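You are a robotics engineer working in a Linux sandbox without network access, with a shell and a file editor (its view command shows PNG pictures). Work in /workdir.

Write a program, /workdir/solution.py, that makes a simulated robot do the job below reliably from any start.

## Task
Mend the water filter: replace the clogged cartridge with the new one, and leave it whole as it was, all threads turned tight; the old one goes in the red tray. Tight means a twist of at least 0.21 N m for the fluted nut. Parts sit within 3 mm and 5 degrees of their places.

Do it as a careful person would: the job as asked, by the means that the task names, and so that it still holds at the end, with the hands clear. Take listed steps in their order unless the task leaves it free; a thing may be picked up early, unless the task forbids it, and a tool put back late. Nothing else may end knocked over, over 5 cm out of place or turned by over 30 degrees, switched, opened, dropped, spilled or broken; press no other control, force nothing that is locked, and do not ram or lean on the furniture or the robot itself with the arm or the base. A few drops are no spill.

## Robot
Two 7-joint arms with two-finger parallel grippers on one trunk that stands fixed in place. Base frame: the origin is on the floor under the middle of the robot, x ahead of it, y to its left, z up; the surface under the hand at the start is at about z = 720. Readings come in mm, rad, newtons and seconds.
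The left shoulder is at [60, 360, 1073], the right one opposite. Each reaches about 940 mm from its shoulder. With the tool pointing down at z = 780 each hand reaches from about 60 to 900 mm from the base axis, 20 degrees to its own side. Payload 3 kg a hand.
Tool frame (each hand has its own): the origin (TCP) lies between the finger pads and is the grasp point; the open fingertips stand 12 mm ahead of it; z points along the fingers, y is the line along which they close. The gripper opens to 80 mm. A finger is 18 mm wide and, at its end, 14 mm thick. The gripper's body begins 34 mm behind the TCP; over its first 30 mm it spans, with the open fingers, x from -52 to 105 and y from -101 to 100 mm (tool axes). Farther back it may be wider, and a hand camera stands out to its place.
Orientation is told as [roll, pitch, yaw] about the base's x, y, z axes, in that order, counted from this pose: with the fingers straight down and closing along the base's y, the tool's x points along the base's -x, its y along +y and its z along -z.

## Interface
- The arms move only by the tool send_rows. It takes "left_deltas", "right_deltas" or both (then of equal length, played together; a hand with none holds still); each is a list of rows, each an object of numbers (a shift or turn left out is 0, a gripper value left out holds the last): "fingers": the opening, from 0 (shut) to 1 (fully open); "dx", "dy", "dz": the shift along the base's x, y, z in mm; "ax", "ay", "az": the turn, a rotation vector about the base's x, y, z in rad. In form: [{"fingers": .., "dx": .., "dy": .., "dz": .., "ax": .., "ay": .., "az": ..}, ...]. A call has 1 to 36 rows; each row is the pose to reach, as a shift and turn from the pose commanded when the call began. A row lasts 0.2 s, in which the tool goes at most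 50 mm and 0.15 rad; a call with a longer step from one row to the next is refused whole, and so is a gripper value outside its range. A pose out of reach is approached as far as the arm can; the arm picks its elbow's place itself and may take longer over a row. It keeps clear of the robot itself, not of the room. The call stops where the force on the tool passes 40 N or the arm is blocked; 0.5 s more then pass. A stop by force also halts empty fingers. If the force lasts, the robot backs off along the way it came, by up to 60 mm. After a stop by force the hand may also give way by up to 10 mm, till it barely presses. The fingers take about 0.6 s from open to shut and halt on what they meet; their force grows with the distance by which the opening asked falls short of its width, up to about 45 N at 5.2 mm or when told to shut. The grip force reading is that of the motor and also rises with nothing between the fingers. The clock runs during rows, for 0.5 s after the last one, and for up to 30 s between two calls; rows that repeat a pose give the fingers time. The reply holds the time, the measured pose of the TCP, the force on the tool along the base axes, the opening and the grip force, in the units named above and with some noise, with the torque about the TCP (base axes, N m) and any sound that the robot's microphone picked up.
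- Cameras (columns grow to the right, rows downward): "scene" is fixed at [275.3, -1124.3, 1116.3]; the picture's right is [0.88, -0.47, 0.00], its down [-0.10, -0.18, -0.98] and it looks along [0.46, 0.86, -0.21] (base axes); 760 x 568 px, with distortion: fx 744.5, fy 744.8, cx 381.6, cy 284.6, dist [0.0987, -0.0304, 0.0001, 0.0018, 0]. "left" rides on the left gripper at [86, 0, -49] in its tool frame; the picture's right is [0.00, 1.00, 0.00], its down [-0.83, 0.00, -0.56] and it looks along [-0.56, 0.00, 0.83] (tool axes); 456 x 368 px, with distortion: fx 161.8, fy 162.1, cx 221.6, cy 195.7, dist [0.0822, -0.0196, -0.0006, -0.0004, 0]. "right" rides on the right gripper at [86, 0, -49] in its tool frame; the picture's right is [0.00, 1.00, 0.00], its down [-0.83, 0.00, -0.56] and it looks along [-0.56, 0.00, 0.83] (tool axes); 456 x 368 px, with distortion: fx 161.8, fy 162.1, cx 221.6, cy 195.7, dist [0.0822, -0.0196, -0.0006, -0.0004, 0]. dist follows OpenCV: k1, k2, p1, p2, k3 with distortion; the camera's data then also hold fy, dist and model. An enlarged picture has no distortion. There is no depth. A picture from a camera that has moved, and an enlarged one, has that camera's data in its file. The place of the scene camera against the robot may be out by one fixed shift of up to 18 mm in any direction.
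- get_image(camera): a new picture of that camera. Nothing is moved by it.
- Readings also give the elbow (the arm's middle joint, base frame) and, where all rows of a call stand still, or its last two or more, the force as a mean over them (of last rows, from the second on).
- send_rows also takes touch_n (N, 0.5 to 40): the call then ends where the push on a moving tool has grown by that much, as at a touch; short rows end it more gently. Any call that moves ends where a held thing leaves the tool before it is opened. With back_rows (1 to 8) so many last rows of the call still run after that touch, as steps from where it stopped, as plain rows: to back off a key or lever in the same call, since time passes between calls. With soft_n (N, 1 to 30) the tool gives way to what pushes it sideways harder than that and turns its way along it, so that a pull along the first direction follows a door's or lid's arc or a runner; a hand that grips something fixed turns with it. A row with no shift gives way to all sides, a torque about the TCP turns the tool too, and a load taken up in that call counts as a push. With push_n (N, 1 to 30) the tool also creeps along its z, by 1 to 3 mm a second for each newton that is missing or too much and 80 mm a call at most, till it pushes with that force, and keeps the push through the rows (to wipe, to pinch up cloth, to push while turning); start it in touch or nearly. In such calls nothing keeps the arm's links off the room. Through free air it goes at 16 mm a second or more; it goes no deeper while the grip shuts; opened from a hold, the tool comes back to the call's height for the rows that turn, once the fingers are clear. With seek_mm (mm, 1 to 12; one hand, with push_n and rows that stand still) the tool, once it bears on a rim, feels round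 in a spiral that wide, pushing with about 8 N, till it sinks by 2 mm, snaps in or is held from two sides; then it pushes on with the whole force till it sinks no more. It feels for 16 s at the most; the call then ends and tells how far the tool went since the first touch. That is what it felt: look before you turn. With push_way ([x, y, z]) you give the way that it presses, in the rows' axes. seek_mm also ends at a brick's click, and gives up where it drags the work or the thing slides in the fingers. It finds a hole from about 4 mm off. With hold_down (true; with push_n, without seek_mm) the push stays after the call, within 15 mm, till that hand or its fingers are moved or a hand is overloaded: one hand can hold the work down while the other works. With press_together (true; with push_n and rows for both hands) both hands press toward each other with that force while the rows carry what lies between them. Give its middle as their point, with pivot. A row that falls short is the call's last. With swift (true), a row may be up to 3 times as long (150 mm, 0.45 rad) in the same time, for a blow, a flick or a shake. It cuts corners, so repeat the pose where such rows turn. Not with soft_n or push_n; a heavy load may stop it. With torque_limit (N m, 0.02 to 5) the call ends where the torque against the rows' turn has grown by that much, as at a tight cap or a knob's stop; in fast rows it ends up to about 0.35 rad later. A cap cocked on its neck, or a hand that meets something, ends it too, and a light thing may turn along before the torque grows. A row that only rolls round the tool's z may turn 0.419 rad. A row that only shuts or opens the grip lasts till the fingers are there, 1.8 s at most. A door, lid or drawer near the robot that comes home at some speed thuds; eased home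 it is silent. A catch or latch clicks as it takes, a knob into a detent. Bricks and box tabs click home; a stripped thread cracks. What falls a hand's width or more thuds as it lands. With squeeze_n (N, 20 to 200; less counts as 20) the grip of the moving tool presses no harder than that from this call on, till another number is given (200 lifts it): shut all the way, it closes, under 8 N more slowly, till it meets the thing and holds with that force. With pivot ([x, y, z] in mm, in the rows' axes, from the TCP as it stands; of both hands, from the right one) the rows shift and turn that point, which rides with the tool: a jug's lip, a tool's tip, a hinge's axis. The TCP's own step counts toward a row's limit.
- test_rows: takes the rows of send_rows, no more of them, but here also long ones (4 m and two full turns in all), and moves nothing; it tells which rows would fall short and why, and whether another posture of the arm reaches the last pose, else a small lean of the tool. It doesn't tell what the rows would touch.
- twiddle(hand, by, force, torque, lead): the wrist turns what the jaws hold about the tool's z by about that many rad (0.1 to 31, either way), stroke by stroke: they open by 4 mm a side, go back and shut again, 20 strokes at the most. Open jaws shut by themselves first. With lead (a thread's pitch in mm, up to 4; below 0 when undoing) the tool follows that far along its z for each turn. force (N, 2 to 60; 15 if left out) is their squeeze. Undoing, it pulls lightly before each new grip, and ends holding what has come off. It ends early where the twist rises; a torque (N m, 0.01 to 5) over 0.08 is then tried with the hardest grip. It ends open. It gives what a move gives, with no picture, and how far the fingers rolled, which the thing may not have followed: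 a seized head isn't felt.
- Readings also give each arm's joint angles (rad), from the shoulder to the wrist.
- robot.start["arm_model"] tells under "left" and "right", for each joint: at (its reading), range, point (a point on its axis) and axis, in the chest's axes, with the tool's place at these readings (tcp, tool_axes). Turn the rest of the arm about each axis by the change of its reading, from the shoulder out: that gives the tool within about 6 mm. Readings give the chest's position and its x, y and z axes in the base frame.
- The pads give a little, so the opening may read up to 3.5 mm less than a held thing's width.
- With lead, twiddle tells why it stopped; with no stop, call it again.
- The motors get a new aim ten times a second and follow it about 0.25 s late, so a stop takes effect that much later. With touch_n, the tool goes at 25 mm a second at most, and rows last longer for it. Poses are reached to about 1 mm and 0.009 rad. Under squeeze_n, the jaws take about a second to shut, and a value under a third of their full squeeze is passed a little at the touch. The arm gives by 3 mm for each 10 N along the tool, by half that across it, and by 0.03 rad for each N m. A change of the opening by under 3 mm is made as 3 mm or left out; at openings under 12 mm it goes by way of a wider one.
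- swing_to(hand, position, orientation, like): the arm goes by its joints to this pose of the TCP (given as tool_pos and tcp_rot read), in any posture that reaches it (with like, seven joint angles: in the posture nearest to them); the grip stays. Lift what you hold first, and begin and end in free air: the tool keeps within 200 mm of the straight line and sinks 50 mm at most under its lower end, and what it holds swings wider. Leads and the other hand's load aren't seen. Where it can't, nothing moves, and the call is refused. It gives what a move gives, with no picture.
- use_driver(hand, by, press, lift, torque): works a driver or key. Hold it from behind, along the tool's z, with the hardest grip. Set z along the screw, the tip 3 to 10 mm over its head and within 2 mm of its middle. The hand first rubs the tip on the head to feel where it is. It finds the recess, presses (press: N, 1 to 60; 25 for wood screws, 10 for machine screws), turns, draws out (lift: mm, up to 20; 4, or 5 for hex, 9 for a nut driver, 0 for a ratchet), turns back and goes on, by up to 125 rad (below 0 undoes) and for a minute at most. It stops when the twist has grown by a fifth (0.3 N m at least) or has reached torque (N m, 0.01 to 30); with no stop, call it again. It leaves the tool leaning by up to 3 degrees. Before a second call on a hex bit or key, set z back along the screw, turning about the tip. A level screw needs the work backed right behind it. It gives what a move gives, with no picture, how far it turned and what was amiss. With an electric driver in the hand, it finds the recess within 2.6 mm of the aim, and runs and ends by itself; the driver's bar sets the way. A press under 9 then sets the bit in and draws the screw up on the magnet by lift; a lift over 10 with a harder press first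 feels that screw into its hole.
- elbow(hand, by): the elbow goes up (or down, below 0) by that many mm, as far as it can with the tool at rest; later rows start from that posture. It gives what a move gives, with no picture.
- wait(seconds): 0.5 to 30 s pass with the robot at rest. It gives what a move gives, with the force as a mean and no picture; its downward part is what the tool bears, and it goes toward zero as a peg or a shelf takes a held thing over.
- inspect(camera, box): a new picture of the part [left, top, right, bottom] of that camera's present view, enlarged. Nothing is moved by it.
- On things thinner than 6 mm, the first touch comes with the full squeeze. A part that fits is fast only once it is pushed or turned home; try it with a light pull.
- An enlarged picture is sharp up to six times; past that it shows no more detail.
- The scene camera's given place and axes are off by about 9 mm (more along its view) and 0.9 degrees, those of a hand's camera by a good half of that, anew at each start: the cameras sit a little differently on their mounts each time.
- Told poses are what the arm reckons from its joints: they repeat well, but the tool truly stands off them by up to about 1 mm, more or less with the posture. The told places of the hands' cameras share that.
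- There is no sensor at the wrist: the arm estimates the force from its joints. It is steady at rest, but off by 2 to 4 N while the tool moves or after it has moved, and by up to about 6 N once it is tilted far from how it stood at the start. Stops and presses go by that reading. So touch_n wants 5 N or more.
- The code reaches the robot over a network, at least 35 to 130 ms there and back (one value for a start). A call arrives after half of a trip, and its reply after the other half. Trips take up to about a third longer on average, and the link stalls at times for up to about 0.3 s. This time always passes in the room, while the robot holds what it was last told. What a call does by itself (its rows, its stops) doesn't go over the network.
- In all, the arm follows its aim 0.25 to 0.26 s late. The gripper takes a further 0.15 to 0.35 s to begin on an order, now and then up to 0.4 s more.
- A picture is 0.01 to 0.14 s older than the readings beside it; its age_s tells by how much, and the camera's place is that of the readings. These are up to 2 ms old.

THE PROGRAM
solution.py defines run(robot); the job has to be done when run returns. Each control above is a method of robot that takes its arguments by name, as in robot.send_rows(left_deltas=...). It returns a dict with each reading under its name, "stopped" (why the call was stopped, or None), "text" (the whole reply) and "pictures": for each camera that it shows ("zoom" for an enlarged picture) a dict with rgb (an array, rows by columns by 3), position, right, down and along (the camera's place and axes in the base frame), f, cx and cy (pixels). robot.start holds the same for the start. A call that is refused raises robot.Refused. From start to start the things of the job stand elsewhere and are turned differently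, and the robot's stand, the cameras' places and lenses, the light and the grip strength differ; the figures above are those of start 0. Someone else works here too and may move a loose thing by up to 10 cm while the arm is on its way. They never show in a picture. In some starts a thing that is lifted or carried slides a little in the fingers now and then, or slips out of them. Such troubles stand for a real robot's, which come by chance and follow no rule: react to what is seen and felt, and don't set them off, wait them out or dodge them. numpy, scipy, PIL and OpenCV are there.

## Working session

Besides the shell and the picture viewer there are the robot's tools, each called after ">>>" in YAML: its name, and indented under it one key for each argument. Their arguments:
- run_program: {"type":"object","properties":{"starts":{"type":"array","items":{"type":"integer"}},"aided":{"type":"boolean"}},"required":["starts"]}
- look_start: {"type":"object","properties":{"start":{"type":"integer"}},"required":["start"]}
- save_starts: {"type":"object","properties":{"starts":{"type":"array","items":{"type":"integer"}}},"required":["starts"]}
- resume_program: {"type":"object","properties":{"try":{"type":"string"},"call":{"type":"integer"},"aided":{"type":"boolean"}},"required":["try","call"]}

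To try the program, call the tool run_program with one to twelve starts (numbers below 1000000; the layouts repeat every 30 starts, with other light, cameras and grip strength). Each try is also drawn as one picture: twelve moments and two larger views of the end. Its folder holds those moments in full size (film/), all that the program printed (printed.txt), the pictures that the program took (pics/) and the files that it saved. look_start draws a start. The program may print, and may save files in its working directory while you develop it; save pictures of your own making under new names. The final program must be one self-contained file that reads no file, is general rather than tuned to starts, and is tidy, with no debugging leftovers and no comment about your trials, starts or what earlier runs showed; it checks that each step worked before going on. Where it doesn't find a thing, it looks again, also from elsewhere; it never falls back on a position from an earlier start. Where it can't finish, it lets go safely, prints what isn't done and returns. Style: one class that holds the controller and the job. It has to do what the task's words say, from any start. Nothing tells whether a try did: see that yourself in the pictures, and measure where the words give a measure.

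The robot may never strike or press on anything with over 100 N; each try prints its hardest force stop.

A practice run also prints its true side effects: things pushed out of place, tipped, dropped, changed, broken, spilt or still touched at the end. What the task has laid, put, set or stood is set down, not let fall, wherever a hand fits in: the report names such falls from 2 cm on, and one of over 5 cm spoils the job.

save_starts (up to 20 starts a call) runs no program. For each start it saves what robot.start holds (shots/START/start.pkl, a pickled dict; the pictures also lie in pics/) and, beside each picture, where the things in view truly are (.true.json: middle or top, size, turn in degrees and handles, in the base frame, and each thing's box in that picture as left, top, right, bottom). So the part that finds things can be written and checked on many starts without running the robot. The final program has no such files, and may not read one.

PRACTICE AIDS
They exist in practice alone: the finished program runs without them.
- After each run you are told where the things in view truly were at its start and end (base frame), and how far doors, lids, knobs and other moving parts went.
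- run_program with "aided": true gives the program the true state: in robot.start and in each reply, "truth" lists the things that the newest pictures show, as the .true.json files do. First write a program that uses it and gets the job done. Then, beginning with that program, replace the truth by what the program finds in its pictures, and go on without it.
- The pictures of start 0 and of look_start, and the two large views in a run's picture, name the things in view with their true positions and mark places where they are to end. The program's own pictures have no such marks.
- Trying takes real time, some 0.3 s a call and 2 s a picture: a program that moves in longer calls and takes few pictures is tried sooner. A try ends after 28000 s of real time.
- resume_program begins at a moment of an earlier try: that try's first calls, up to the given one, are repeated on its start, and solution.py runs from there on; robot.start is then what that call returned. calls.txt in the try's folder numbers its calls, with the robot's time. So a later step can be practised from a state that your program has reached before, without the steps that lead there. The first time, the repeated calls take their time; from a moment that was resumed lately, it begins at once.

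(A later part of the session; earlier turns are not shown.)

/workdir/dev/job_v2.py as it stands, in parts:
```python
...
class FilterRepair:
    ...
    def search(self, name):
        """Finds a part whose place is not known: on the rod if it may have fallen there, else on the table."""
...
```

>>> run_program:
  starts: [136,137,138,139,140,141,142,143,144,145,146,147]

```text
start 136: the program ran to its end; ended at 879 s after 326 calls; force stops 0; side effects: none; picture: runs/030_start136/film.png
truly, at the start (base frame, mm): water filter base middle [738.0, 74.0, 802.0], turned -109.0 degrees; new cartridge middle [816.0, 236.0, 762.0], turned -128.0 degrees; sealing cap middle [733.0, 98.0, 840.0], turned -109.0 degrees; clear filter housing middle [733.0, 98.0, 810.0], turned -109.0 degrees; fluted nut middle [733.0, 98.0, 880.0], turned -109.0 degrees; clogged cartridge middle [733.0, 98.0, 790.0], turned -109.0 degrees; scrap top [783.0, -202.0, 724.0], turned -63.0 degrees; red tray middle [783.0, -202.0, 735.0], turned -63.0 degrees
truly, at the end (base frame, mm): water filter base middle [738.0, 74.0, 802.0], turned -109.0 degrees; new cartridge middle [732.0, 97.0, 790.0], turned -133.0 degrees; sealing cap middle [732.0, 97.0, 840.0], turned -109.0 degrees; clear filter housing middle [732.0, 97.0, 810.0], turned -126.0 degrees; fluted nut middle [733.0, 98.0, 880.0], turned -128.0 degrees; clogged cartridge middle [793.0, -219.0, 766.0], turned -135.0 degrees; scrap top [783.0, -202.0, 724.0], turned -63.0 degrees

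start 137: the program ran to its end; ended at 821 s after 293 calls; force stops 0; side effects: none; picture: runs/030_start137/film.png
truly, at the start (base frame, mm): water filter base middle [761.0, -26.0, 802.0], turned -48.0 degrees; new cartridge middle [764.0, 221.0, 762.0], turned -36.0 degrees; sealing cap middle [738.0, -20.0, 840.0], turned -48.0 degrees; clear filter housing middle [738.0, -20.0, 810.0], turned -48.0 degrees; fluted nut middle [738.0, -20.0, 880.0], turned -48.0 degrees; clogged cartridge middle [738.0, -20.0, 790.0], turned -48.0 degrees; scrap top [660.0, -296.0, 724.0], turned -68.0 degrees; red tray middle [660.0, -296.0, 735.0], turned -68.0 degrees
truly, at the end (base frame, mm): water filter base middle [761.0, -26.0, 802.0], turned -48.0 degrees; new cartridge middle [737.0, -20.0, 790.0], turned -52.0 degrees; sealing cap middle [738.0, -20.0, 840.0], turned -40.0 degrees; clear filter housing middle [739.0, -19.0, 810.0], turned -43.0 degrees; fluted nut middle [738.0, -20.0, 880.0], turned -73.0 degrees; clogged cartridge middle [663.0, -300.0, 766.0], turned -70.0 degrees; scrap top [660.0, -296.0, 724.0], turned -68.0 degrees; red tray middle [660.0, -296.0, 735.0], turned -68.0 degrees

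start 138: the program ran to its end; ended at 822 s after 291 calls; force stops 0; side effects: none; picture: runs/030_start138/film.png
truly, at the start (base frame, mm): water filter base middle [717.0, -3.0, 802.0], turned -26.0 degrees; new cartridge middle [675.0, 197.0, 762.0], turned 112.0 degrees; sealing cap middle [693.0, -6.0, 840.0], turned -26.0 degrees; clear filter housing middle [693.0, -6.0, 810.0], turned -26.0 degrees; fluted nut middle [693.0, -6.0, 880.0], turned -26.0 degrees; clogged cartridge middle [693.0, -6.0, 790.0], turned -26.0 degrees; scrap top [717.0, -319.0, 724.0], turned -95.0 degrees; red tray middle [717.0, -319.0, 735.0], turned -95.0 degrees
truly, at the end (base frame, mm): water filter base middle [717.0, -3.0, 802.0], turned -26.0 degrees; new cartridge middle [693.0, -6.0, 790.0], turned 98.0 degrees; sealing cap middle [694.0, -6.0, 840.0], turned -19.0 degrees; clear filter housing middle [694.0, -7.0, 810.0], turned -22.0 degrees; fluted nut middle [693.0, -6.0, 880.0], turned 122.0 degrees; clogged cartridge middle [717.0, -319.0, 766.0], turned -52.0 degrees; scrap top [717.0, -319.0, 724.0], turned -95.0 degrees; red tray middle [717.0, -319.0, 735.0], turned -95.0 degrees

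start 139: the program ran to its end; ended at 945 s after 322 calls; force stops 0; side effects: none; picture: runs/030_start139/film.png
truly, at the start (base frame, mm): water filter base middle [803.0, 73.0, 802.0], turned -34.0 degrees; new cartridge middle [744.0, 272.0, 762.0], turned 27.0 degrees; sealing cap middle [779.0, 74.0, 840.0], turned -34.0 degrees; clear filter housing middle [779.0, 74.0, 810.0], turned -34.0 degrees; fluted nut middle [779.0, 74.0, 880.0], turned -34.0 degrees; clogged cartridge middle [779.0, 74.0, 790.0], turned -34.0 degrees; scrap top [741.0, -222.0, 724.0], turned -82.0 degrees; red tray middle [741.0, -222.0, 735.0], turned -82.0 degrees
truly, at the end (base frame, mm): water filter base middle [803.0, 74.0, 802.0], turned -34.0 degrees; new cartridge middle [778.0, 74.0, 790.0], turned 1.0 degrees; sealing cap middle [778.0, 74.0, 840.0], turned -45.0 degrees; clear filter housing middle [779.0, 74.0, 810.0], turned -44.0 degrees; fluted nut middle [779.0, 74.0, 880.0], turned -63.0 degrees; clogged cartridge middle [740.0, -223.0, 766.0], turned -56.0 degrees; scrap top [741.0, -222.0, 724.0], turned -82.0 degrees

start 140: the program ran to its end; ended at 811 s after 290 calls; force stops 0; side effects: none; picture: runs/030_start140/film.png
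truly, at the start (base frame, mm): water filter base middle [813.0, 65.0, 802.0], turned -40.0 degrees; new cartridge middle [658.0, 240.0, 762.0], turned 39.0 degrees; sealing cap middle [789.0, 68.0, 840.0], turned -40.0 degrees; clear filter housing middle [789.0, 68.0, 810.0], turned -40.0 degrees; fluted nut middle [789.0, 68.0, 880.0], turned -40.0 degrees; clogged cartridge middle [789.0, 68.0, 790.0], turned -40.0 degrees; scrap top [745.0, -349.0, 724.0], turned -114.0 degrees; red tray middle [745.0, -349.0, 735.0], turned -114.0 degrees
truly, at the end (base frame, mm): water filter base middle [813.0, 65.0, 802.0], turned -40.0 degrees; new cartridge middle [789.0, 69.0, 790.0], turned 24.0 degrees; sealing cap middle [789.0, 68.0, 840.0], turned -42.0 degrees; clear filter housing middle [788.0, 68.0, 810.0], turned -44.0 degrees; fluted nut middle [789.0, 68.0, 880.0], turned -68.0 degrees; clogged cartridge middle [745.0, -352.0, 766.0], turned -69.0 degrees; scrap top [745.0, -349.0, 724.0], turned -114.0 degrees; red tray middle [745.0, -349.0, 735.0], turned -114.0 degrees

start 141: the program ran to its end; ended at 840 s after 303 calls; force stops 0; side effects: none; picture: runs/030_start141/film.png
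truly, at the start (base frame, mm): water filter base middle [738.0, -9.0, 802.0], turned -54.0 degrees; new cartridge middle [676.0, 235.0, 762.0], turned 59.0 degrees; sealing cap middle [715.0, 0.0, 840.0], turned -54.0 degrees; clear filter housing middle [715.0, 0.0, 810.0], turned -54.0 degrees; fluted nut middle [715.0, 0.0, 880.0], turned -54.0 degrees; clogged cartridge middle [715.0, 0.0, 790.0], turned -54.0 degrees; scrap top [734.0, -311.0, 724.0], turned -112.0 degrees; red tray middle [734.0, -311.0, 735.0], turned -112.0 degrees
truly, at the end (base frame, mm): water filter base middle [738.0, -9.0, 802.0], turned -54.0 degrees; new cartridge middle [715.0, 0.0, 790.0], turned 45.0 degrees; sealing cap middle [715.0, 0.0, 840.0], turned -53.0 degrees; clear filter housing middle [716.0, 0.0, 810.0], turned -50.0 degrees; fluted nut middle [715.0, 0.0, 880.0], turned 106.0 degrees; clogged cartridge middle [734.0, -311.0, 766.0], turned -79.0 degrees; scrap top [734.0, -311.0, 724.0], turned -112.0 degrees; red tray middle [734.0, -311.0, 735.0], turned -112.0 degrees

start 142: the program ran to its end; ended at 859 s after 309 calls; force stops 0; side effects: none; picture: runs/030_start142/film.png
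truly, at the start (base frame, mm): water filter base middle [803.0, 180.0, 802.0], turned -126.0 degrees; new cartridge middle [795.0, -86.0, 762.0], turned 79.0 degrees; sealing cap middle [804.0, 204.0, 840.0], turned -126.0 degrees; clear filter housing middle [804.0, 204.0, 810.0], turned -126.0 degrees; fluted nut middle [804.0, 204.0, 880.0], turned -126.0 degrees; clogged cartridge middle [804.0, 204.0, 790.0], turned -126.0 degrees; scrap top [769.0, -412.0, 724.0], turned -100.0 degrees; red tray middle [769.0, -412.0, 735.0], turned -100.0 degrees
truly, at the end (base frame, mm): water filter base middle [803.0, 180.0, 802.0], turned -126.0 degrees; new cartridge middle [805.0, 204.0, 790.0], turned 100.0 degrees; sealing cap middle [805.0, 203.0, 840.0], turned -124.0 degrees; clear filter housing middle [805.0, 204.0, 810.0], turned -124.0 degrees; fluted nut middle [804.0, 204.0, 880.0], turned -141.0 degrees; clogged cartridge middle [768.0, -414.0, 766.0], turned -178.0 degrees; scrap top [769.0, -412.0, 724.0], turned -100.0 degrees; red tray middle [769.0, -412.0, 735.0], turned -100.0 degrees

start 143: the program ran to its end; ended at 873 s after 316 calls; force stops 0; side effects: none; picture: runs/030_start143/film.png
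truly, at the start (base frame, mm): water filter base middle [724.0, 46.0, 802.0], turned -104.0 degrees; new cartridge middle [739.0, 216.0, 762.0], turned -109.0 degrees; sealing cap middle [716.0, 69.0, 840.0], turned -104.0 degrees; clear filter housing middle [716.0, 69.0, 810.0], turned -104.0 degrees; fluted nut middle [716.0, 69.0, 880.0], turned -104.0 degrees; clogged cartridge middle [716.0, 69.0, 790.0], turned -104.0 degrees; scrap top [839.0, -292.0, 724.0], turned -94.0 degrees; red tray middle [839.0, -292.0, 735.0], turned -94.0 degrees
truly, at the end (base frame, mm): water filter base middle [724.0, 46.0, 802.0], turned -104.0 degrees; new cartridge middle [717.0, 70.0, 790.0], turned -121.0 degrees; sealing cap middle [716.0, 70.0, 840.0], turned -103.0 degrees; clear filter housing middle [717.0, 70.0, 810.0], turned -100.0 degrees; fluted nut middle [716.0, 69.0, 880.0], turned -114.0 degrees; clogged cartridge middle [838.0, -292.0, 766.0], turned -107.0 degrees; scrap top [839.0, -292.0, 724.0], turned -94.0 degrees

start 144: the program ran to its end; ended at 1066 s after 414 calls; force stops 0; side effects: none; picture: runs/030_start144/film.png
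truly, at the start (base frame, mm): water filter base middle [760.0, 18.0, 802.0], turned -53.0 degrees; new cartridge middle [875.0, 215.0, 762.0], turned 45.0 degrees; sealing cap middle [738.0, 26.0, 840.0], turned -53.0 degrees; clear filter housing middle [738.0, 26.0, 810.0], turned -53.0 degrees; fluted nut middle [738.0, 26.0, 880.0], turned -53.0 degrees; clogged cartridge middle [738.0, 26.0, 790.0], turned -53.0 degrees; scrap top [789.0, -298.0, 724.0], turned -77.0 degrees; red tray middle [789.0, -298.0, 735.0], turned -77.0 degrees
truly, at the end (base frame, mm): water filter base middle [760.0, 18.0, 802.0], turned -53.0 degrees; new cartridge middle [737.0, 26.0, 790.0], turned 30.0 degrees; sealing cap middle [738.0, 25.0, 840.0], turned 52.0 degrees; clear filter housing middle [737.0, 25.0, 810.0], turned -44.0 degrees; fluted nut middle [738.0, 26.0, 880.0], turned -68.0 degrees; clogged cartridge middle [790.0, -300.0, 766.0], turned -77.0 degrees; scrap top [789.0, -298.0, 724.0], turned -77.0 degrees

start 145: the program ran to its end; ended at 870 s after 315 calls; force stops 0; side effects: none; picture: runs/030_start145/film.png
truly, at the start (base frame, mm): water filter base middle [751.0, -14.0, 802.0], turned -137.0 degrees; new cartridge middle [683.0, 230.0, 762.0], turned 148.0 degrees; sealing cap middle [757.0, 9.0, 840.0], turned -137.0 degrees; clear filter housing middle [757.0, 9.0, 810.0], turned -137.0 degrees; fluted nut middle [757.0, 9.0, 880.0], turned -137.0 degrees; clogged cartridge middle [757.0, 9.0, 790.0], turned -137.0 degrees; scrap top [695.0, -276.0, 724.0], turned -78.0 degrees; red tray middle [695.0, -276.0, 735.0], turned -78.0 degrees
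truly, at the end (base frame, mm): water filter base middle [751.0, -14.0, 802.0], turned -137.0 degrees; new cartridge middle [756.0, 10.0, 790.0], turned 131.0 degrees; sealing cap middle [757.0, 10.0, 840.0], turned -132.0 degrees; clear filter housing middle [757.0, 10.0, 810.0], turned -137.0 degrees; fluted nut middle [757.0, 9.0, 880.0], turned -177.0 degrees; clogged cartridge middle [681.0, -279.0, 766.0], turned -156.0 degrees; scrap top [695.0, -276.0, 724.0], turned -78.0 degrees; red tray middle [695.0, -276.0, 735.0], turned -78.0 degrees

start 146: the program ran to its end; ended at 1286 s after 541 calls; force stops 0; side effects: none; picture: runs/030_start146/film.png
truly, at the start (base frame, mm): water filter base middle [738.0, -39.0, 802.0], turned -98.0 degrees; new cartridge middle [812.0, 169.0, 762.0], turned 134.0 degrees; sealing cap middle [728.0, -17.0, 840.0], turned -98.0 degrees; clear filter housing middle [728.0, -17.0, 810.0], turned -98.0 degrees; fluted nut middle [728.0, -17.0, 880.0], turned -98.0 degrees; clogged cartridge middle [728.0, -17.0, 790.0], turned -98.0 degrees; scrap top [857.0, -341.0, 724.0], turned -106.0 degrees; red tray middle [857.0, -341.0, 735.0], turned -106.0 degrees
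truly, at the end (base frame, mm): water filter base middle [738.0, -39.0, 802.0], turned -98.0 degrees; new cartridge middle [728.0, -18.0, 790.0], turned 37.0 degrees; sealing cap middle [728.0, -18.0, 840.0], turned -98.0 degrees; clear filter housing middle [728.0, -17.0, 810.0], turned -97.0 degrees; fluted nut middle [728.0, -18.0, 880.0], turned -133.0 degrees; clogged cartridge middle [862.0, -360.0, 766.0], turned -124.0 degrees; scrap top [857.0, -341.0, 724.0], turned -106.0 degrees

start 147: the program ran to its end; ended at 823 s after 296 calls; force stops 0; side effects: none; picture: runs/030_start147/film.png
truly, at the start (base frame, mm): water filter base middle [782.0, 69.0, 802.0], turned -113.0 degrees; new cartridge middle [709.0, 237.0, 762.0], turned 66.0 degrees; sealing cap middle [778.0, 93.0, 840.0], turned -113.0 degrees; clear filter housing middle [778.0, 93.0, 810.0], turned -113.0 degrees; fluted nut middle [778.0, 93.0, 880.0], turned -113.0 degrees; clogged cartridge middle [778.0, 93.0, 790.0], turned -113.0 degrees; scrap top [716.0, -191.0, 724.0], turned -119.0 degrees; red tray middle [716.0, -191.0, 735.0], turned -119.0 degrees
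truly, at the end (base frame, mm): water filter base middle [782.0, 69.0, 802.0], turned -113.0 degrees; new cartridge middle [778.0, 93.0, 790.0], turned 56.0 degrees; sealing cap middle [778.0, 93.0, 840.0], turned -118.0 degrees; clear filter housing middle [778.0, 93.0, 810.0], turned -114.0 degrees; fluted nut middle [778.0, 93.0, 880.0], turned -155.0 degrees; clogged cartridge middle [717.0, -192.0, 766.0], turned -133.0 degrees; scrap top [716.0, -191.0, 724.0], turned -119.0 degrees
```

```bash
cd /workdir; wc -c runs/030_start*/printed.txt | tail -1; for s in 144 146; do echo == $s; ls runs/030_start$s/pics | grep -c png; grep -n "twiddle\|swing" runs/030_start$s/calls.txt; ls runs/030_start$s/pics | grep png | tr '\n' ' '; echo; done
```

```text
0 total
== 144
101
56:56 158.3 s twiddle
57:57 222.0 s twiddle
58:58 283.2 s twiddle
287:287 715.1 s swing_to
288:288 718.8 s swing_to
296:296 739.1 s swing_to
299:299 745.9 s swing_to
364:364 914.0 s twiddle
365:365 977.6 s twiddle
366:366 1003.6 s twiddle
000_left.png 000_right.png 000_scene.png 001_left.png 002_right.png 004_zoom.png 008_zoom.png 012_zoom.png 013_zoom.png 015_zoom.png 018_zoom.png 020_zoom.png 023_zoom.png 027_zoom.png 029_zoom.png 033_zoom.png 036_zoom.png 038_zoom.png 041_zoom.png 045_zoom.png 047_zoom.png 051_zoom.png 055_zoom.png 059_zoom.png 060_zoom.png 063_zoom.png 064_zoom.png 080_zoom.png 087_zoom.png 092_zoom.png 093_zoom.png 104_zoom.png 110_zoom.png 115_zoom.png 116_zoom.png 128_zoom.png 134_zoom.png 140_zoom.png 141_zoom.png 152_zoom.png 153_zoom.png 159_zoom.png 164_zoom.png 175_zoom.png 176_zoom.png 189_zoom.png 190_zoom.png 194_zoom.png 204_zoom.png 205_zoom.png 220_zoom.png 221_zoom.png 231_zoom.png 234_zoom.png 237_zoom.png 238_zoom.png 240_zoom.png 243_zoom.png 247_zoom.png 250_zoom.png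 254_zoom.png 255_zoom.png 266_zoom.png 267_zoom.png 273_zoom.png 276_zoom.png 279_zoom.png 280_zoom.png 282_zoom.png 284_zoom.png 287_zoom.png 291_zoom.png 295_zoom.png 298_zoom.png 301_zoom.png 304_zoom.png 305_zoom.png 309_zoom.png 336_zoom.png 337_zoom.png 345_zoom.png 346_zoom.png 349_zoom.png 360_zoom.png 361_zoom.png 371_zoom.png 372_zoom.png 376_zoom.png 384_zoom.png 385_zoom.png 394_zoom.png 395_zoom.png 408_zoom.png 409_zoom.png 437_zoom.png 438_zoom.png 440_zoom.png 443_zoom.png 446_zoom.png 447_zoom.png 451_zoom.png 
== 146
144
54:54 149.1 s twiddle
55:55 213.1 s twiddle
56:56 275.9 s twiddle
473:473 1105.8 s twiddle
474:474 1172.1 s twiddle
475:475 1210.3 s twiddle
000_left.png 000_right.png 000_scene.png 001_left.png 002_right.png 004_zoom.png 008_zoom.png 010_zoom.png 011_zoom.png 014_zoom.png 016_zoom.png 019_zoom.png 021_zoom.png 025_zoom.png 028_zoom.png 032_zoom.png 035_zoom.png 037_zoom.png 040_zoom.png 044_zoom.png 046_zoom.png 049_zoom.png 052_zoom.png 057_zoom.png 058_zoom.png 060_zoom.png 062_zoom.png 078_zoom.png 085_zoom.png 090_zoom.png 091_zoom.png 102_zoom.png 108_zoom.png 113_zoom.png 114_zoom.png 125_zoom.png 131_zoom.png 137_zoom.png 138_zoom.png 147_zoom.png 148_zoom.png 154_zoom.png 160_zoom.png 169_zoom.png 173_zoom.png 175_zoom.png 176_zoom.png 178_zoom.png 180_zoom.png 183_zoom.png 186_zoom.png 190_zoom.png 195_zoom.png 198_zoom.png 201_zoom.png 204_zoom.png 205_zoom.png 209_zoom.png 221_zoom.png 224_zoom.png 226_zoom.png 227_zoom.png 229_zoom.png 231_zoom.png 234_zoom.png 237_zoom.png 242_zoom.png 246_zoom.png 249_zoom.png 252_zoom.png 255_zoom.png 256_zoom.png 260_zoom.png 270_zoom.png 277_zoom.png 281_zoom.png 292_zoom.png 293_zoom.png 306_zoom.png 307_zoom.png 311_zoom.png 316_zoom.png 319_zoom.png 321_zoom.png 322_zoom.png 325_zoom.png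 328_zoom.png 331_zoom.png 334_zoom.png 337_zoom.png 341_zoom.png 342_zoom.png 345_zoom.png 357_zoom.png 360_zoom.png 362_zoom.png 363_zoom.png 365_zoom.png 368_zoom.png 371_zoom.png 374_zoom.png 377_zoom.png 380_zoom.png 383_zoom.png 386_zoom.png 387_zoom.png 390_zoom.png 403_zoom.png 406_zoom.png 408_zoom.png 409_zoom.png 411_zoom.png 413_zoom.png 416_zoom.png 419_zoom.png 422_zoom.png 425_zoom.png 429_zoom.png 432_zoom.png 433_zoom.png 436_zoom.png 447_zoom.png 448_zoom.png 458_zoom.png 459_zoom.png 463_zoom.png 473_zoom.png 474_zoom.png 485_zoom.png 486_zoom.png 489_zoom.png 499_zoom.png 500_zoom.png 507_zoom.png 508_zoom.png 521_zoom.png 522_zoom.png 569_zoom.png 570_zoom.png 573_zoom.png 576_zoom.png 578_zoom.png 579_zoom.png 582_zoom.png 
```

View /workdir/runs/030_start144/film.png

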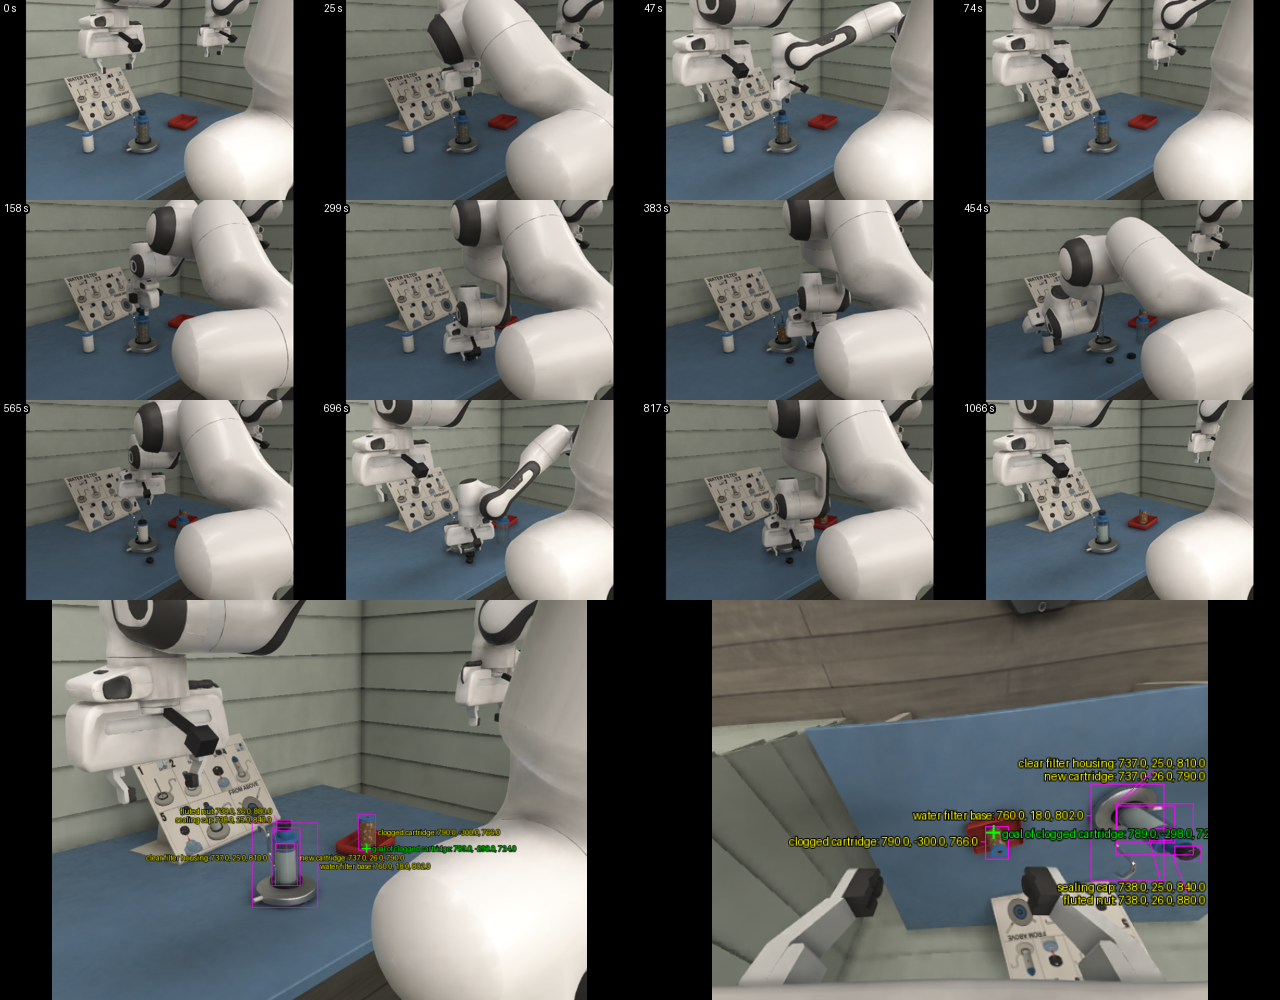

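View /workdir/runs/030_start146/film.png

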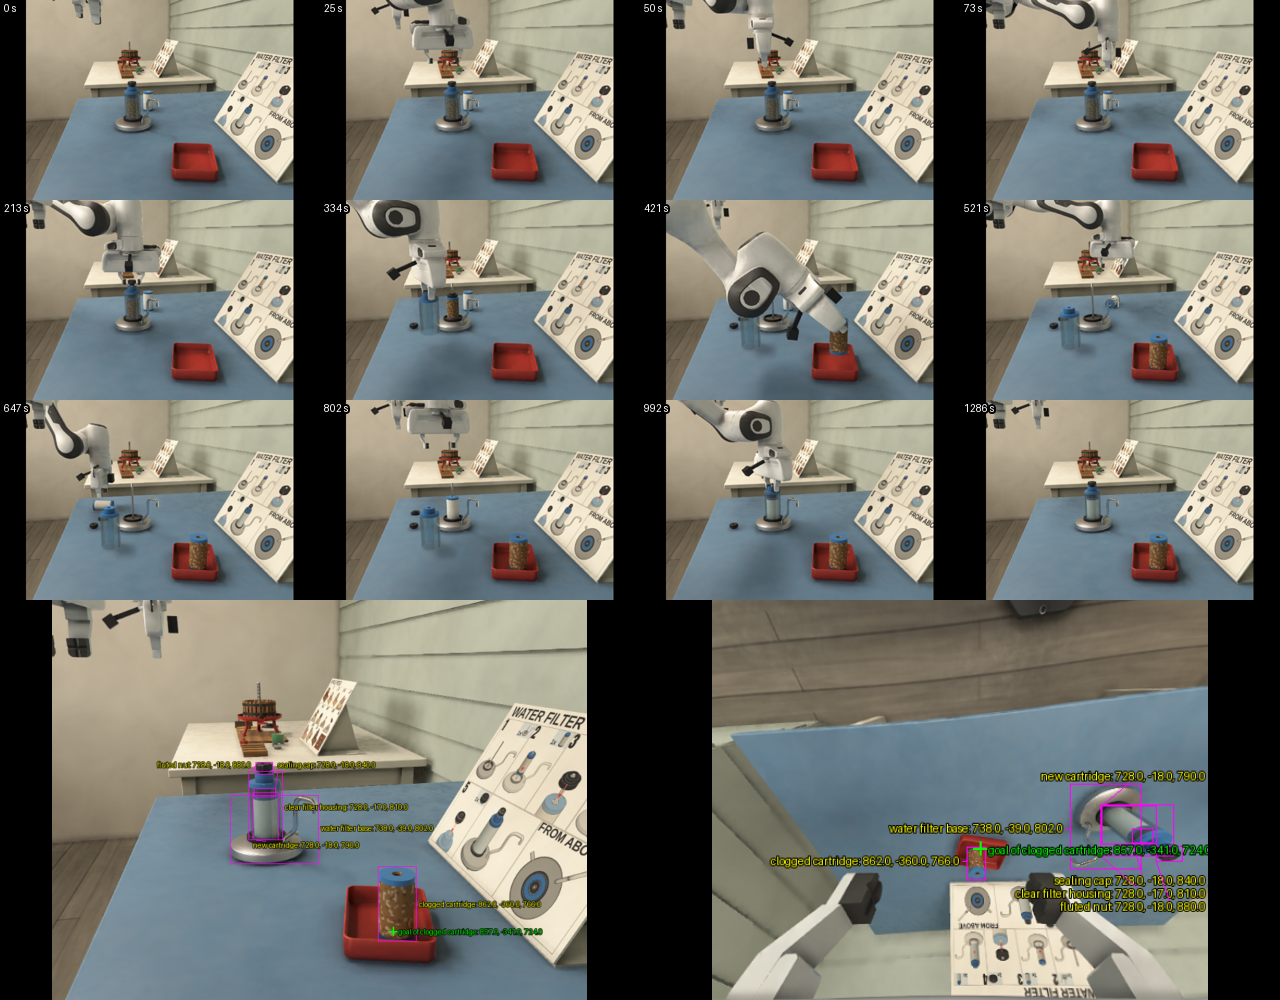

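```bash
cd /workdir; python - <<'EOF'
from PIL import Image, ImageDraw
import glob
def sheet(run,lo,hi,out,cols=8,w=228,h=184):
    fs=[f for f in sorted(glob.glob(f'runs/{run}/pics/*zoom.png')) if lo<=int(f.split('/')[-1][:3])<=hi]
    M=Image.new('RGB',(cols*w,h*((len(fs)+cols-1)//cols)))
    for i,f in enumerate(fs):
        m=Image.open(f).convert('RGB').resize((w,h)); ImageDraw.Draw(m).text((3,3),f.split('/')[-1][:3],fill=(255,255,0)); M.paste(m,(w*(i%cols),h*(i//cols)))
    M.save(out)
sheet('030_start144',175,361,'/tmp/a.png')
sheet('030_start146',154,448,'/tmp/b.png',cols=10,w=190,h=153)
EOF
```

```text
(no output)
```

View /tmp/a.png

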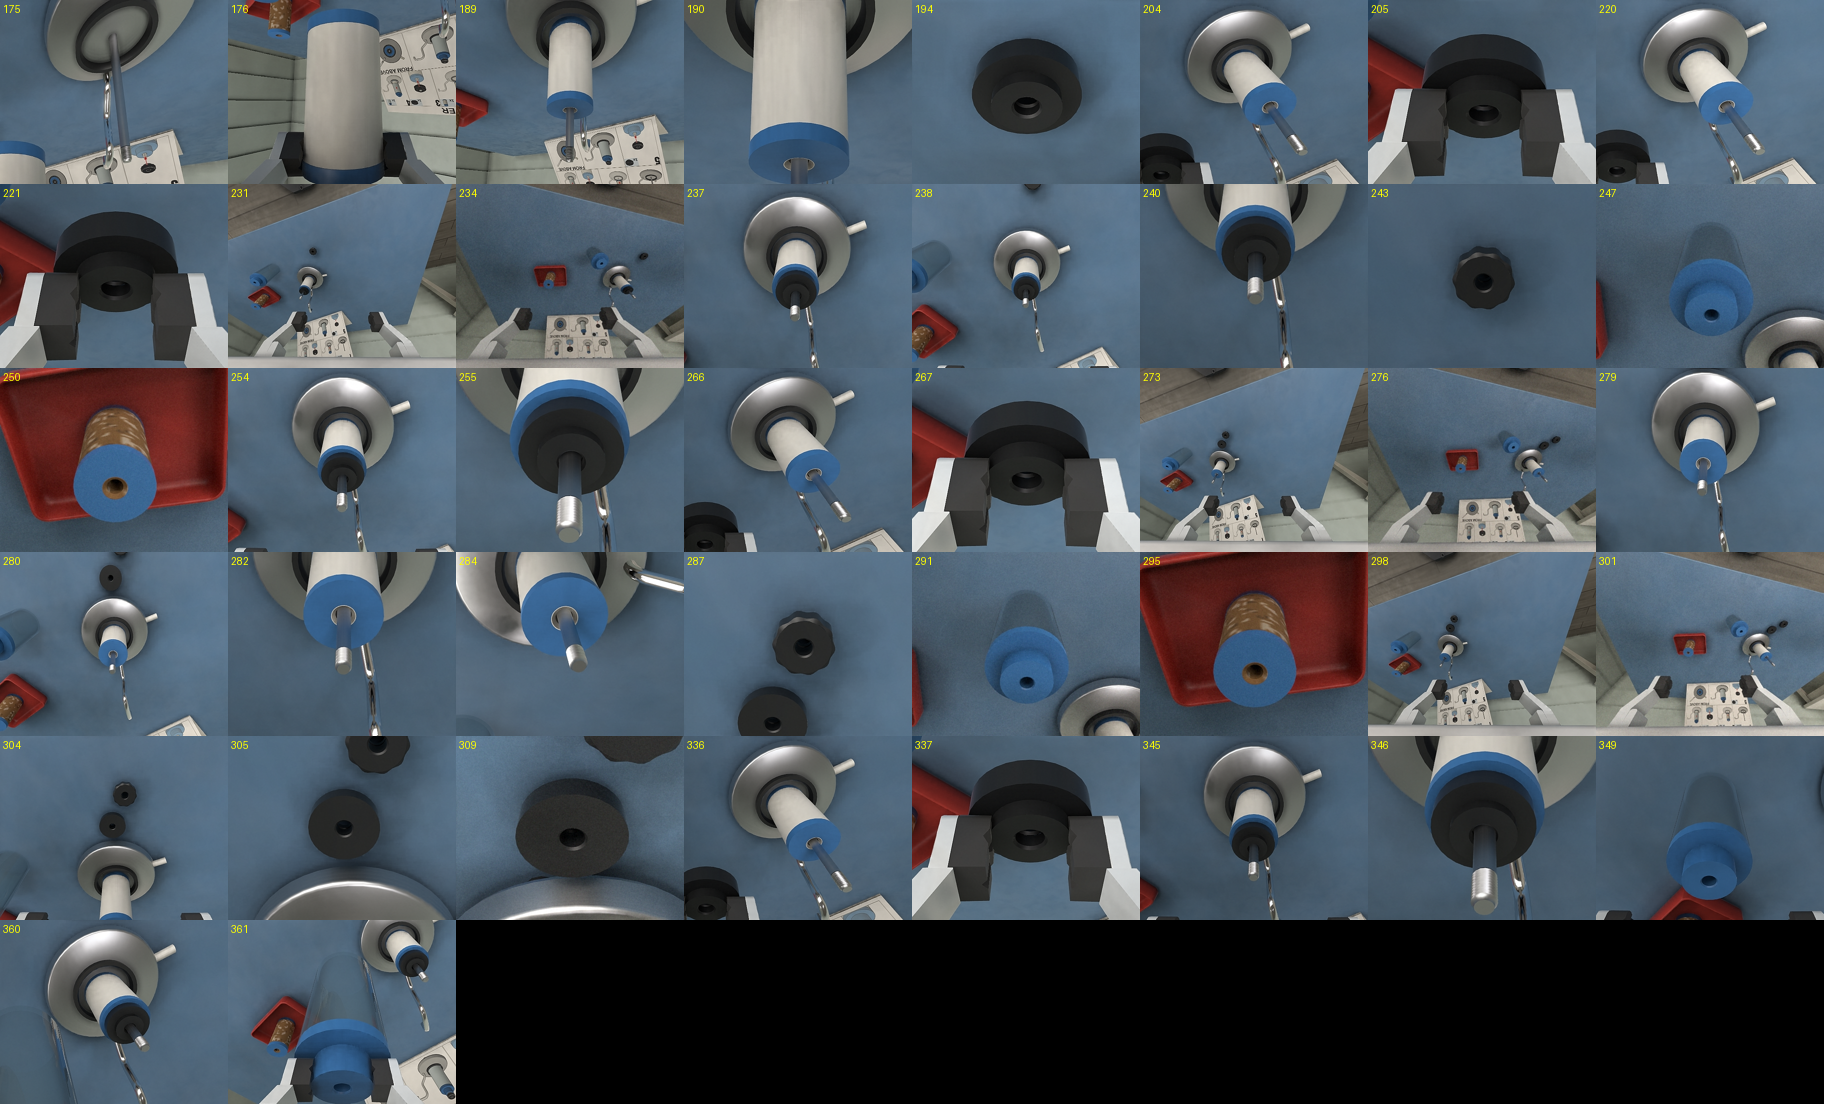

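View /tmp/b.png

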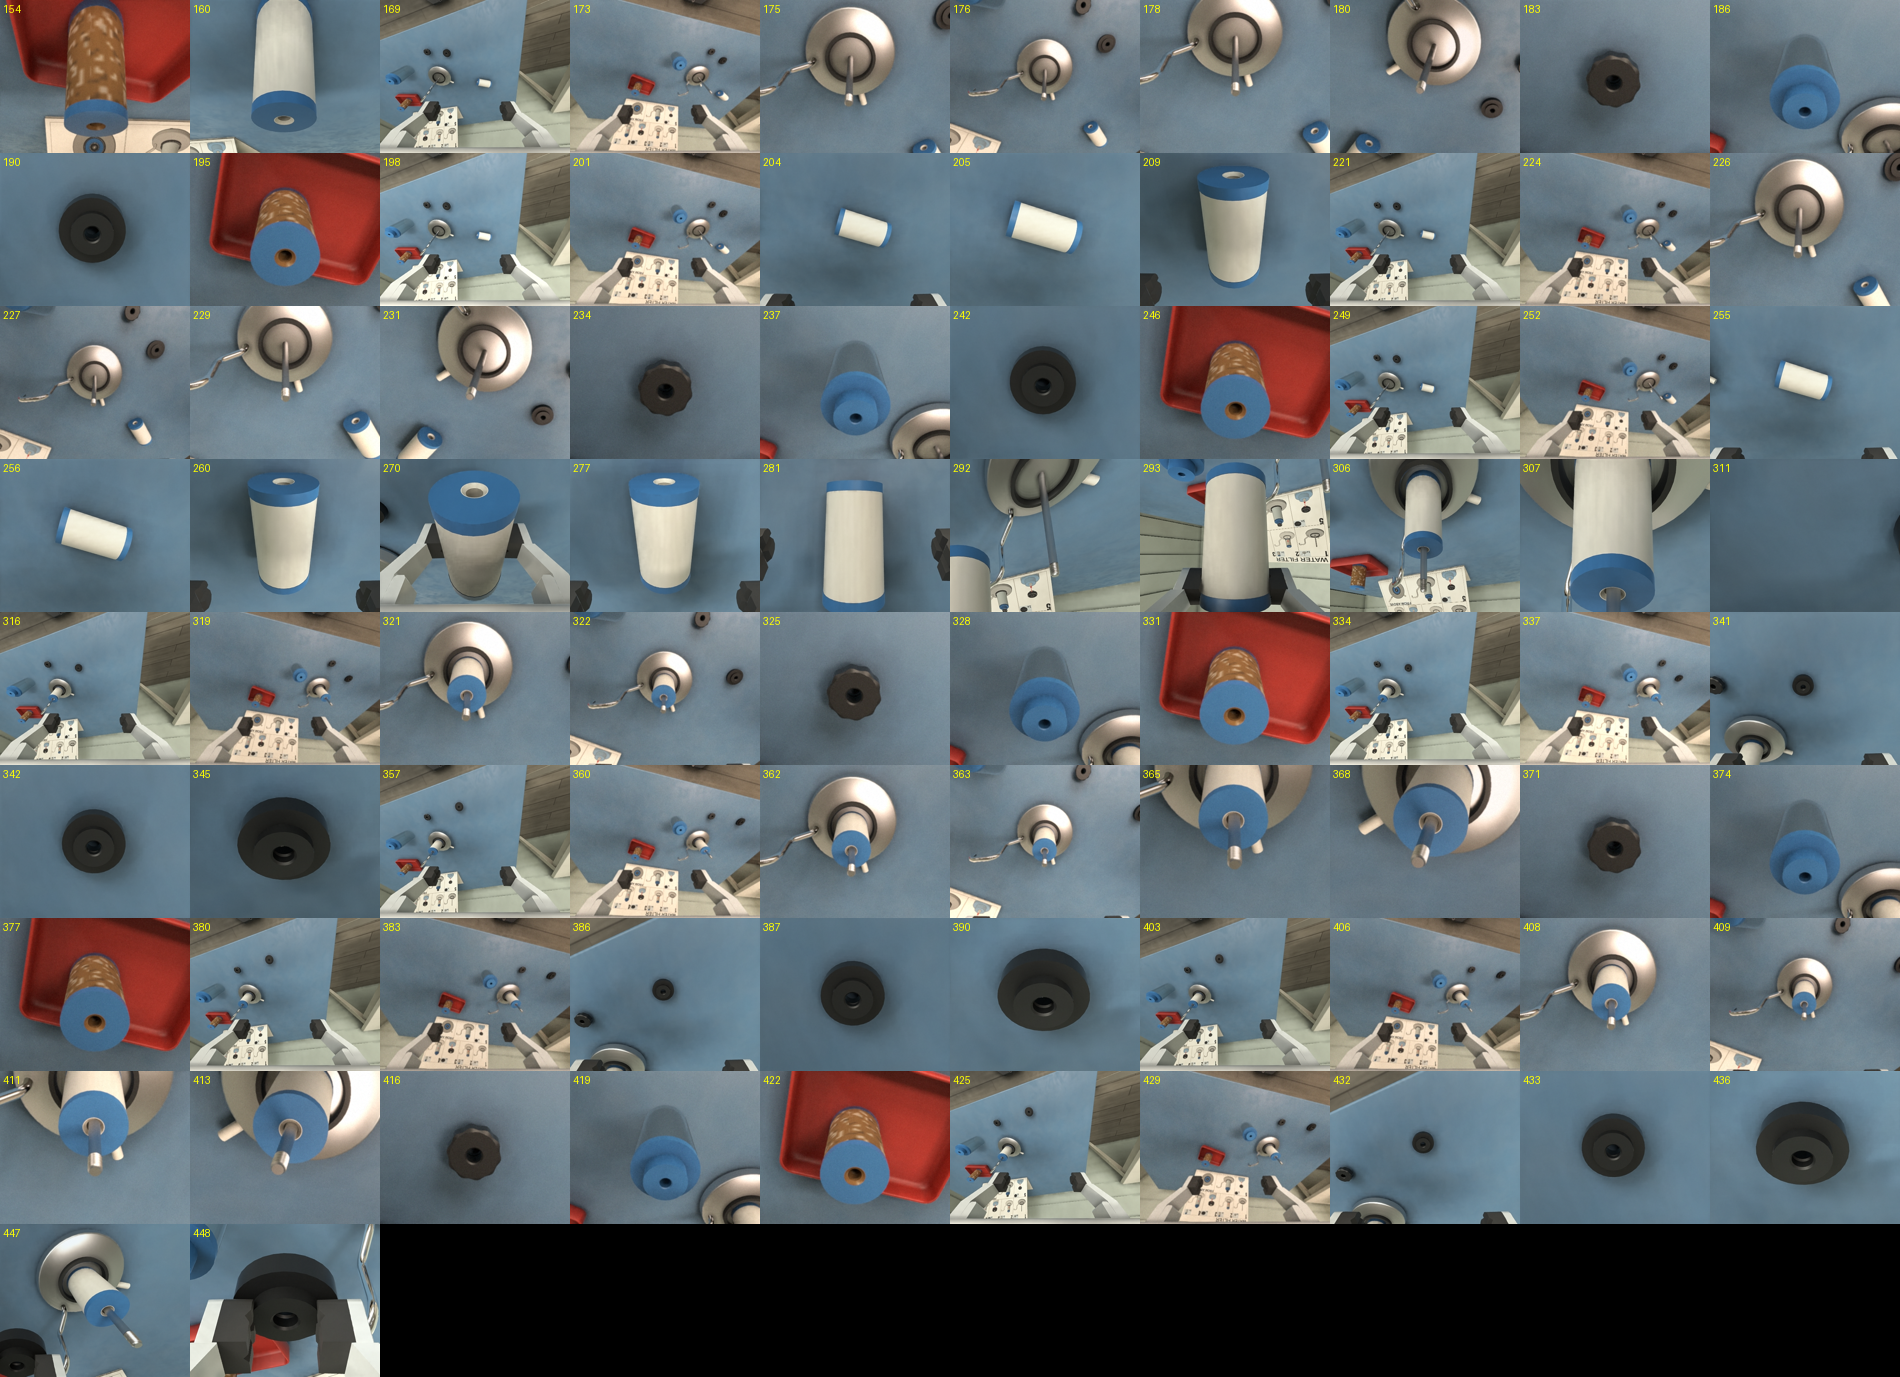

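```bash
cd /workdir; grep -H "!!" runs/0[012]*/log.txt | grep -i "cap\|left the tool" | sed 's/runs.//; s/.log.txt//' | cut -c1-200 | head -40; echo; python - <<'EOF'
import glob,re,numpy as np
for name in ('cap','nut','housing','old','new'):
    rows=[]
    for f in sorted(glob.glob('/workdir/runs/0[12]*_start*/log.txt')):
        for l in open(f):
            m=re.search(r'gauge_load.*name=%s grip=\{hand=\w+ start=\[([^\]]*)\].*hold=None.*foot=\[([^\]]*)\] axis=\[([^\]]*)\] planned_axis=\[([^\]]*)\]'%name,l)
            if m: rows.append((f.split('/')[-2],float(m[1].split()[0]),*[np.array(x.split(),float) for x in m.groups()[1:]]))
    d=np.array([-(r[2]@r[3]) for r in rows]); lean=np.array([np.degrees(np.linalg.norm(np.cross(r[3],r[4]))) for r in rows]); p=np.array([r[1] for r in rows])
    print(name,len(rows))
    for r,dd,ll in zip(rows,d,lean):
        ref=np.median(d[abs(p-r[1])<.02])
        if abs(dd-ref)>1.8 or ll>4: print('   ',r[0],r[1],f'slide {dd-ref:.1f} lean {ll:.1f}',r[2])
EOF
echo; sed -n 175,250p runs/030_start144/calls.txt | awk '{printf "%s:%s:%s  ",$1,$2,substr($4,1,4)}'; echo; echo; sed -n 305,410p runs/030_start146/calls.txt | awk '{printf "%s:%s:%s  ",$1,$2,substr($4,1,4)}'
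```

```text
011_start0:[316s #77] !! take the right hand was stopped: stopped in row 5 (right hand): the held thing left the tool; the commanded pose is now the measured one
011_start13:[344s #104] !! set_down the right hand was stopped: stopped in row 3 (right hand): the held thing left the tool; the commanded pose is now the measured one
011_start22:[471s #164] !! take the left hand was stopped: stopped in row 7 (left hand): the held thing left the tool; the commanded pose is now the measured one
013_start13:[334s #103] !! set_down a move of the right hand failed (stopped in row 5 (right hand): the held thing left the tool; the commanded pose is now the measured one)
013_start13:[448s #170] !! take the hand met something over the sealing cap
013_start13:[513s #207] !! take the hand met something over the sealing cap
013_start13:[575s #242] !! take the hand met something over the sealing cap
013_start13:[642s #279] !! take the hand met something over the sealing cap
013_start13:[708s #316] !! take the hand met something over the sealing cap
013_start13:[774s #353] !! take the hand met something over the sealing cap
013_start13:[839s #390] !! take the hand met something over the sealing cap
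013_start22:[313s #78] !! take a move of the left hand failed (stopped in row 4 (left hand): the held thing left the tool; the commanded pose is now the measured one)
014_start1:[464s #172] !! sight_part the sealing cap is not where it was
014_start10:[344s #103] !! set_down a move of the left hand failed (the held thing left the tool)
014_start10:[390s #136] !! plan no hand can move the sealing cap
014_start10:[428s #160] !! plan no hand can move the sealing cap
014_start10:[465s #185] !! plan no hand can move the sealing cap
014_start10:[503s #210] !! plan no hand can move the sealing cap
014_start10:[541s #236] !! plan no hand can move the sealing cap
014_start10:[578s #261] !! plan no hand can move the sealing cap
014_start10:[615s #286] !! plan no hand can move the sealing cap
014_start12:[313s #83] !! set_down a move of the right hand failed (the held thing left the tool)
014_start12:[581s #246] !! thread_on a move of the right hand failed (the held thing left the tool)
014_start14:[395s #127] !! set_down a move of the right hand failed (the held thing left the tool)
014_start14:[660s #285] !! thread_on a move of the left hand failed (the held thing left the tool)
014_start15:[271s #62] !! set_down a move of the right hand failed (the held thing left the tool)
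014_start15:[481s #188] !! thread_on a move of the left hand failed (the held thing left the tool)
014_start16:[362s #106] !! set_down a move of the left hand failed (the held thing left the tool)
014_start16:[468s #173] !! take a move of the left hand failed (stopped in row 9 (left hand): the held thing left the tool; the commanded pose is now the measured one)
014_start16:[724s #346] !! set_down a move of the left hand failed (stopped in row 3 (left hand): the held thing left the tool; the commanded pose is now the measured one)
014_start16:[812s #404] !! search the sealing cap was not found
014_start16:[905s #464] !! search the sealing cap was not found
014_start16:[1000s #525] !! search the sealing cap was not found
014_start16:[1090s #583] !! search the sealing cap was not found
014_start16:[1180s #640] !! search the sealing cap was not found
014_start8:[273s #60] !! set_down a move of the right hand failed (the held thing left the tool)
015_start10:[354s #103] !! set_down a move of the left hand failed (the held thing left the tool)
015_start10:[642s #265] !! thread_on the sealing cap does not go over the rod
015_start10:[726s #319] !! thread_on the sealing cap does not go over the rod
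015_start10:[810s #374] !! thread_on the sealing cap does not go over the rod

cap 58
    019_start63 0.0 slide 2.2 lean 0.0 [-0.53 -0.25 24.4 ]
    024_start122 0.0 slide -2.2 lean 0.6 [ 0.79 -0.36 20.  ]
nut 56
    018_start45 0.0 slide -13.2 lean 0.0 [ 0.54  0.1  -1.83]
    018_start47 0.0 slide -4.1 lean 0.8 [ 0.24 -0.47 10.9 ]
    019_start45 0.0 slide 9.9 lean 0.6 [ 4.00e-01 -2.00e-02  2.49e+01]
    019_start53 0.0 slide 2.7 lean 0.6 [1.00e-02 4.50e-01 1.77e+01]
    019_start61 0.0 slide 2.8 lean 0.6 [ 0.84 -0.13 17.8 ]
    022_start67 0.0 slide 4.8 lean 0.0 [ 0.31  0.12 19.8 ]
    022_start72 0.0 slide 3.6 lean 0.8 [-0.95  1.19 18.6 ]
    022_start72 0.0 slide 3.3 lean 0.6 [-0.24  1.01 18.3 ]
    024_start122 0.0 slide -12.7 lean 0.6 [ 1.03 -0.15 -2.29]
housing 62
    019_start23 0.17 slide 0.5 lean 10.3 [ -1.91  -0.26 122.8 ]
    019_start53 0.0 slide 8.4 lean 4.7 [-11.2    2.39 128.9 ]
    019_start53 0.0 slide 7.5 lean 3.1 [ -8.2    1.83 128.5 ]
    019_start53 0.0 slide 6.2 lean 1.3 [ -3.16   1.56 127.6 ]
old 35
new 33

175:519.2:send  176:520.2:send  177:520.3:insp  178:520.5:insp  179:523.1:send  180:524.1:send  181:525.2:send  182:526.2:send  183:531.4:send  184:536.2:send  185:537.6:send  186:541.9:send  187:543.3:send  188:547.7:send  189:550.7:send  190:552.4:send  191:553.4:send  192:553.5:insp  193:553.7:insp  194:556.3:send  195:557.3:send  196:558.4:send  197:559.4:send  198:561.8:send  199:563.8:send  200:565.4:send  201:568.0:send  202:568.1:insp  203:570.5:send  204:572.8:send  205:572.9:insp  206:575.4:send  207:579.0:send  208:579.1:insp  209:579.4:insp  210:580.5:send  211:580.6:insp  212:582.6:send  213:583.6:send  214:583.7:insp  215:587.2:send  216:590.4:send  217:591.4:send  218:591.5:insp  219:594.0:send  220:595.0:send  221:595.2:insp  222:598.5:send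  223:602.5:send  224:602.6:insp  225:602.8:insp  226:604.8:send  227:605.8:send  228:606.8:send  229:612.3:send  230:613.3:send  231:614.9:send  232:616.5:send  233:618.2:send  234:619.8:send  235:620.8:send  236:620.9:insp  237:621.1:insp  238:623.5:send  239:625.5:send  240:626.5:send  241:629.2:send  242:629.3:insp  243:631.7:send  244:634.0:send  245:634.1:insp  246:636.5:send  247:640.4:send  248:640.5:insp  249:640.7:insp  250:641.8:send  

305:760.3:send  306:760.4:insp  307:760.6:insp  308:763.5:send  309:770.0:send  310:770.1:insp  311:771.6:send  312:772.7:send  313:773.8:send  314:776.3:send  315:777.3:send  316:779.0:send  317:780.6:send  318:783.5:send  319:785.4:send  320:786.9:send  321:788.9:send  322:789.1:insp  323:791.5:send  324:793.9:send  325:794.1:insp  326:797.0:send  327:797.2:insp  328:797.5:insp  329:798.6:send  330:798.8:insp  331:802.0:send  332:802.2:insp  333:805.5:send  334:806.5:send  335:806.7:insp  336:809.0:send  337:810.0:send  338:810.1:insp  339:813.1:send  340:814.1:send  341:814.3:insp  342:817.9:send  343:820.3:send  344:820.5:insp  345:822.9:send  346:825.3:send  347:825.5:insp  348:827.8:send  349:830.6:send  350:830.8:insp  351:831.0:insp  352:833.8:send  353:840.2:send  354:840.3:insp  355:841.9:send  356:842.9:send  357:844.0:send  358:846.4:send  359:847.4:send  360:849.3:send  361:850.9:send  362:852.1:send  363:854.0:send  364:857.4:send  365:859.5:send  366:859.7:insp  367:862.2:send  368:864.4:send  369:864.6:insp  370:867.5:send  371:867.7:insp  372:867.9:insp  373:869.0:send  374:869.2:insp  375:872.5:send  376:872.7:insp  377:876.0:send  378:877.0:send  379:877.2:insp  380:879.3:send  381:880.4:send  382:880.5:insp  383:883.5:send  384:884.5:send  385:884.7:insp  386:888.4:send  387:890.8:send  388:891.0:insp  389:893.4:send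  390:895.8:send  391:896.0:insp  392:898.3:send  393:901.1:send  394:901.3:insp  395:901.5:insp  396:904.3:send  397:910.7:send  398:910.9:insp  399:912.4:send  400:913.5:send  401:914.5:send  402:917.0:send  403:918.1:send  404:920.0:send  405:921.6:send  406:925.1:send  407:927.8:send  408:928.8:send  409:929.0:insp  410:929.2:insp  
```

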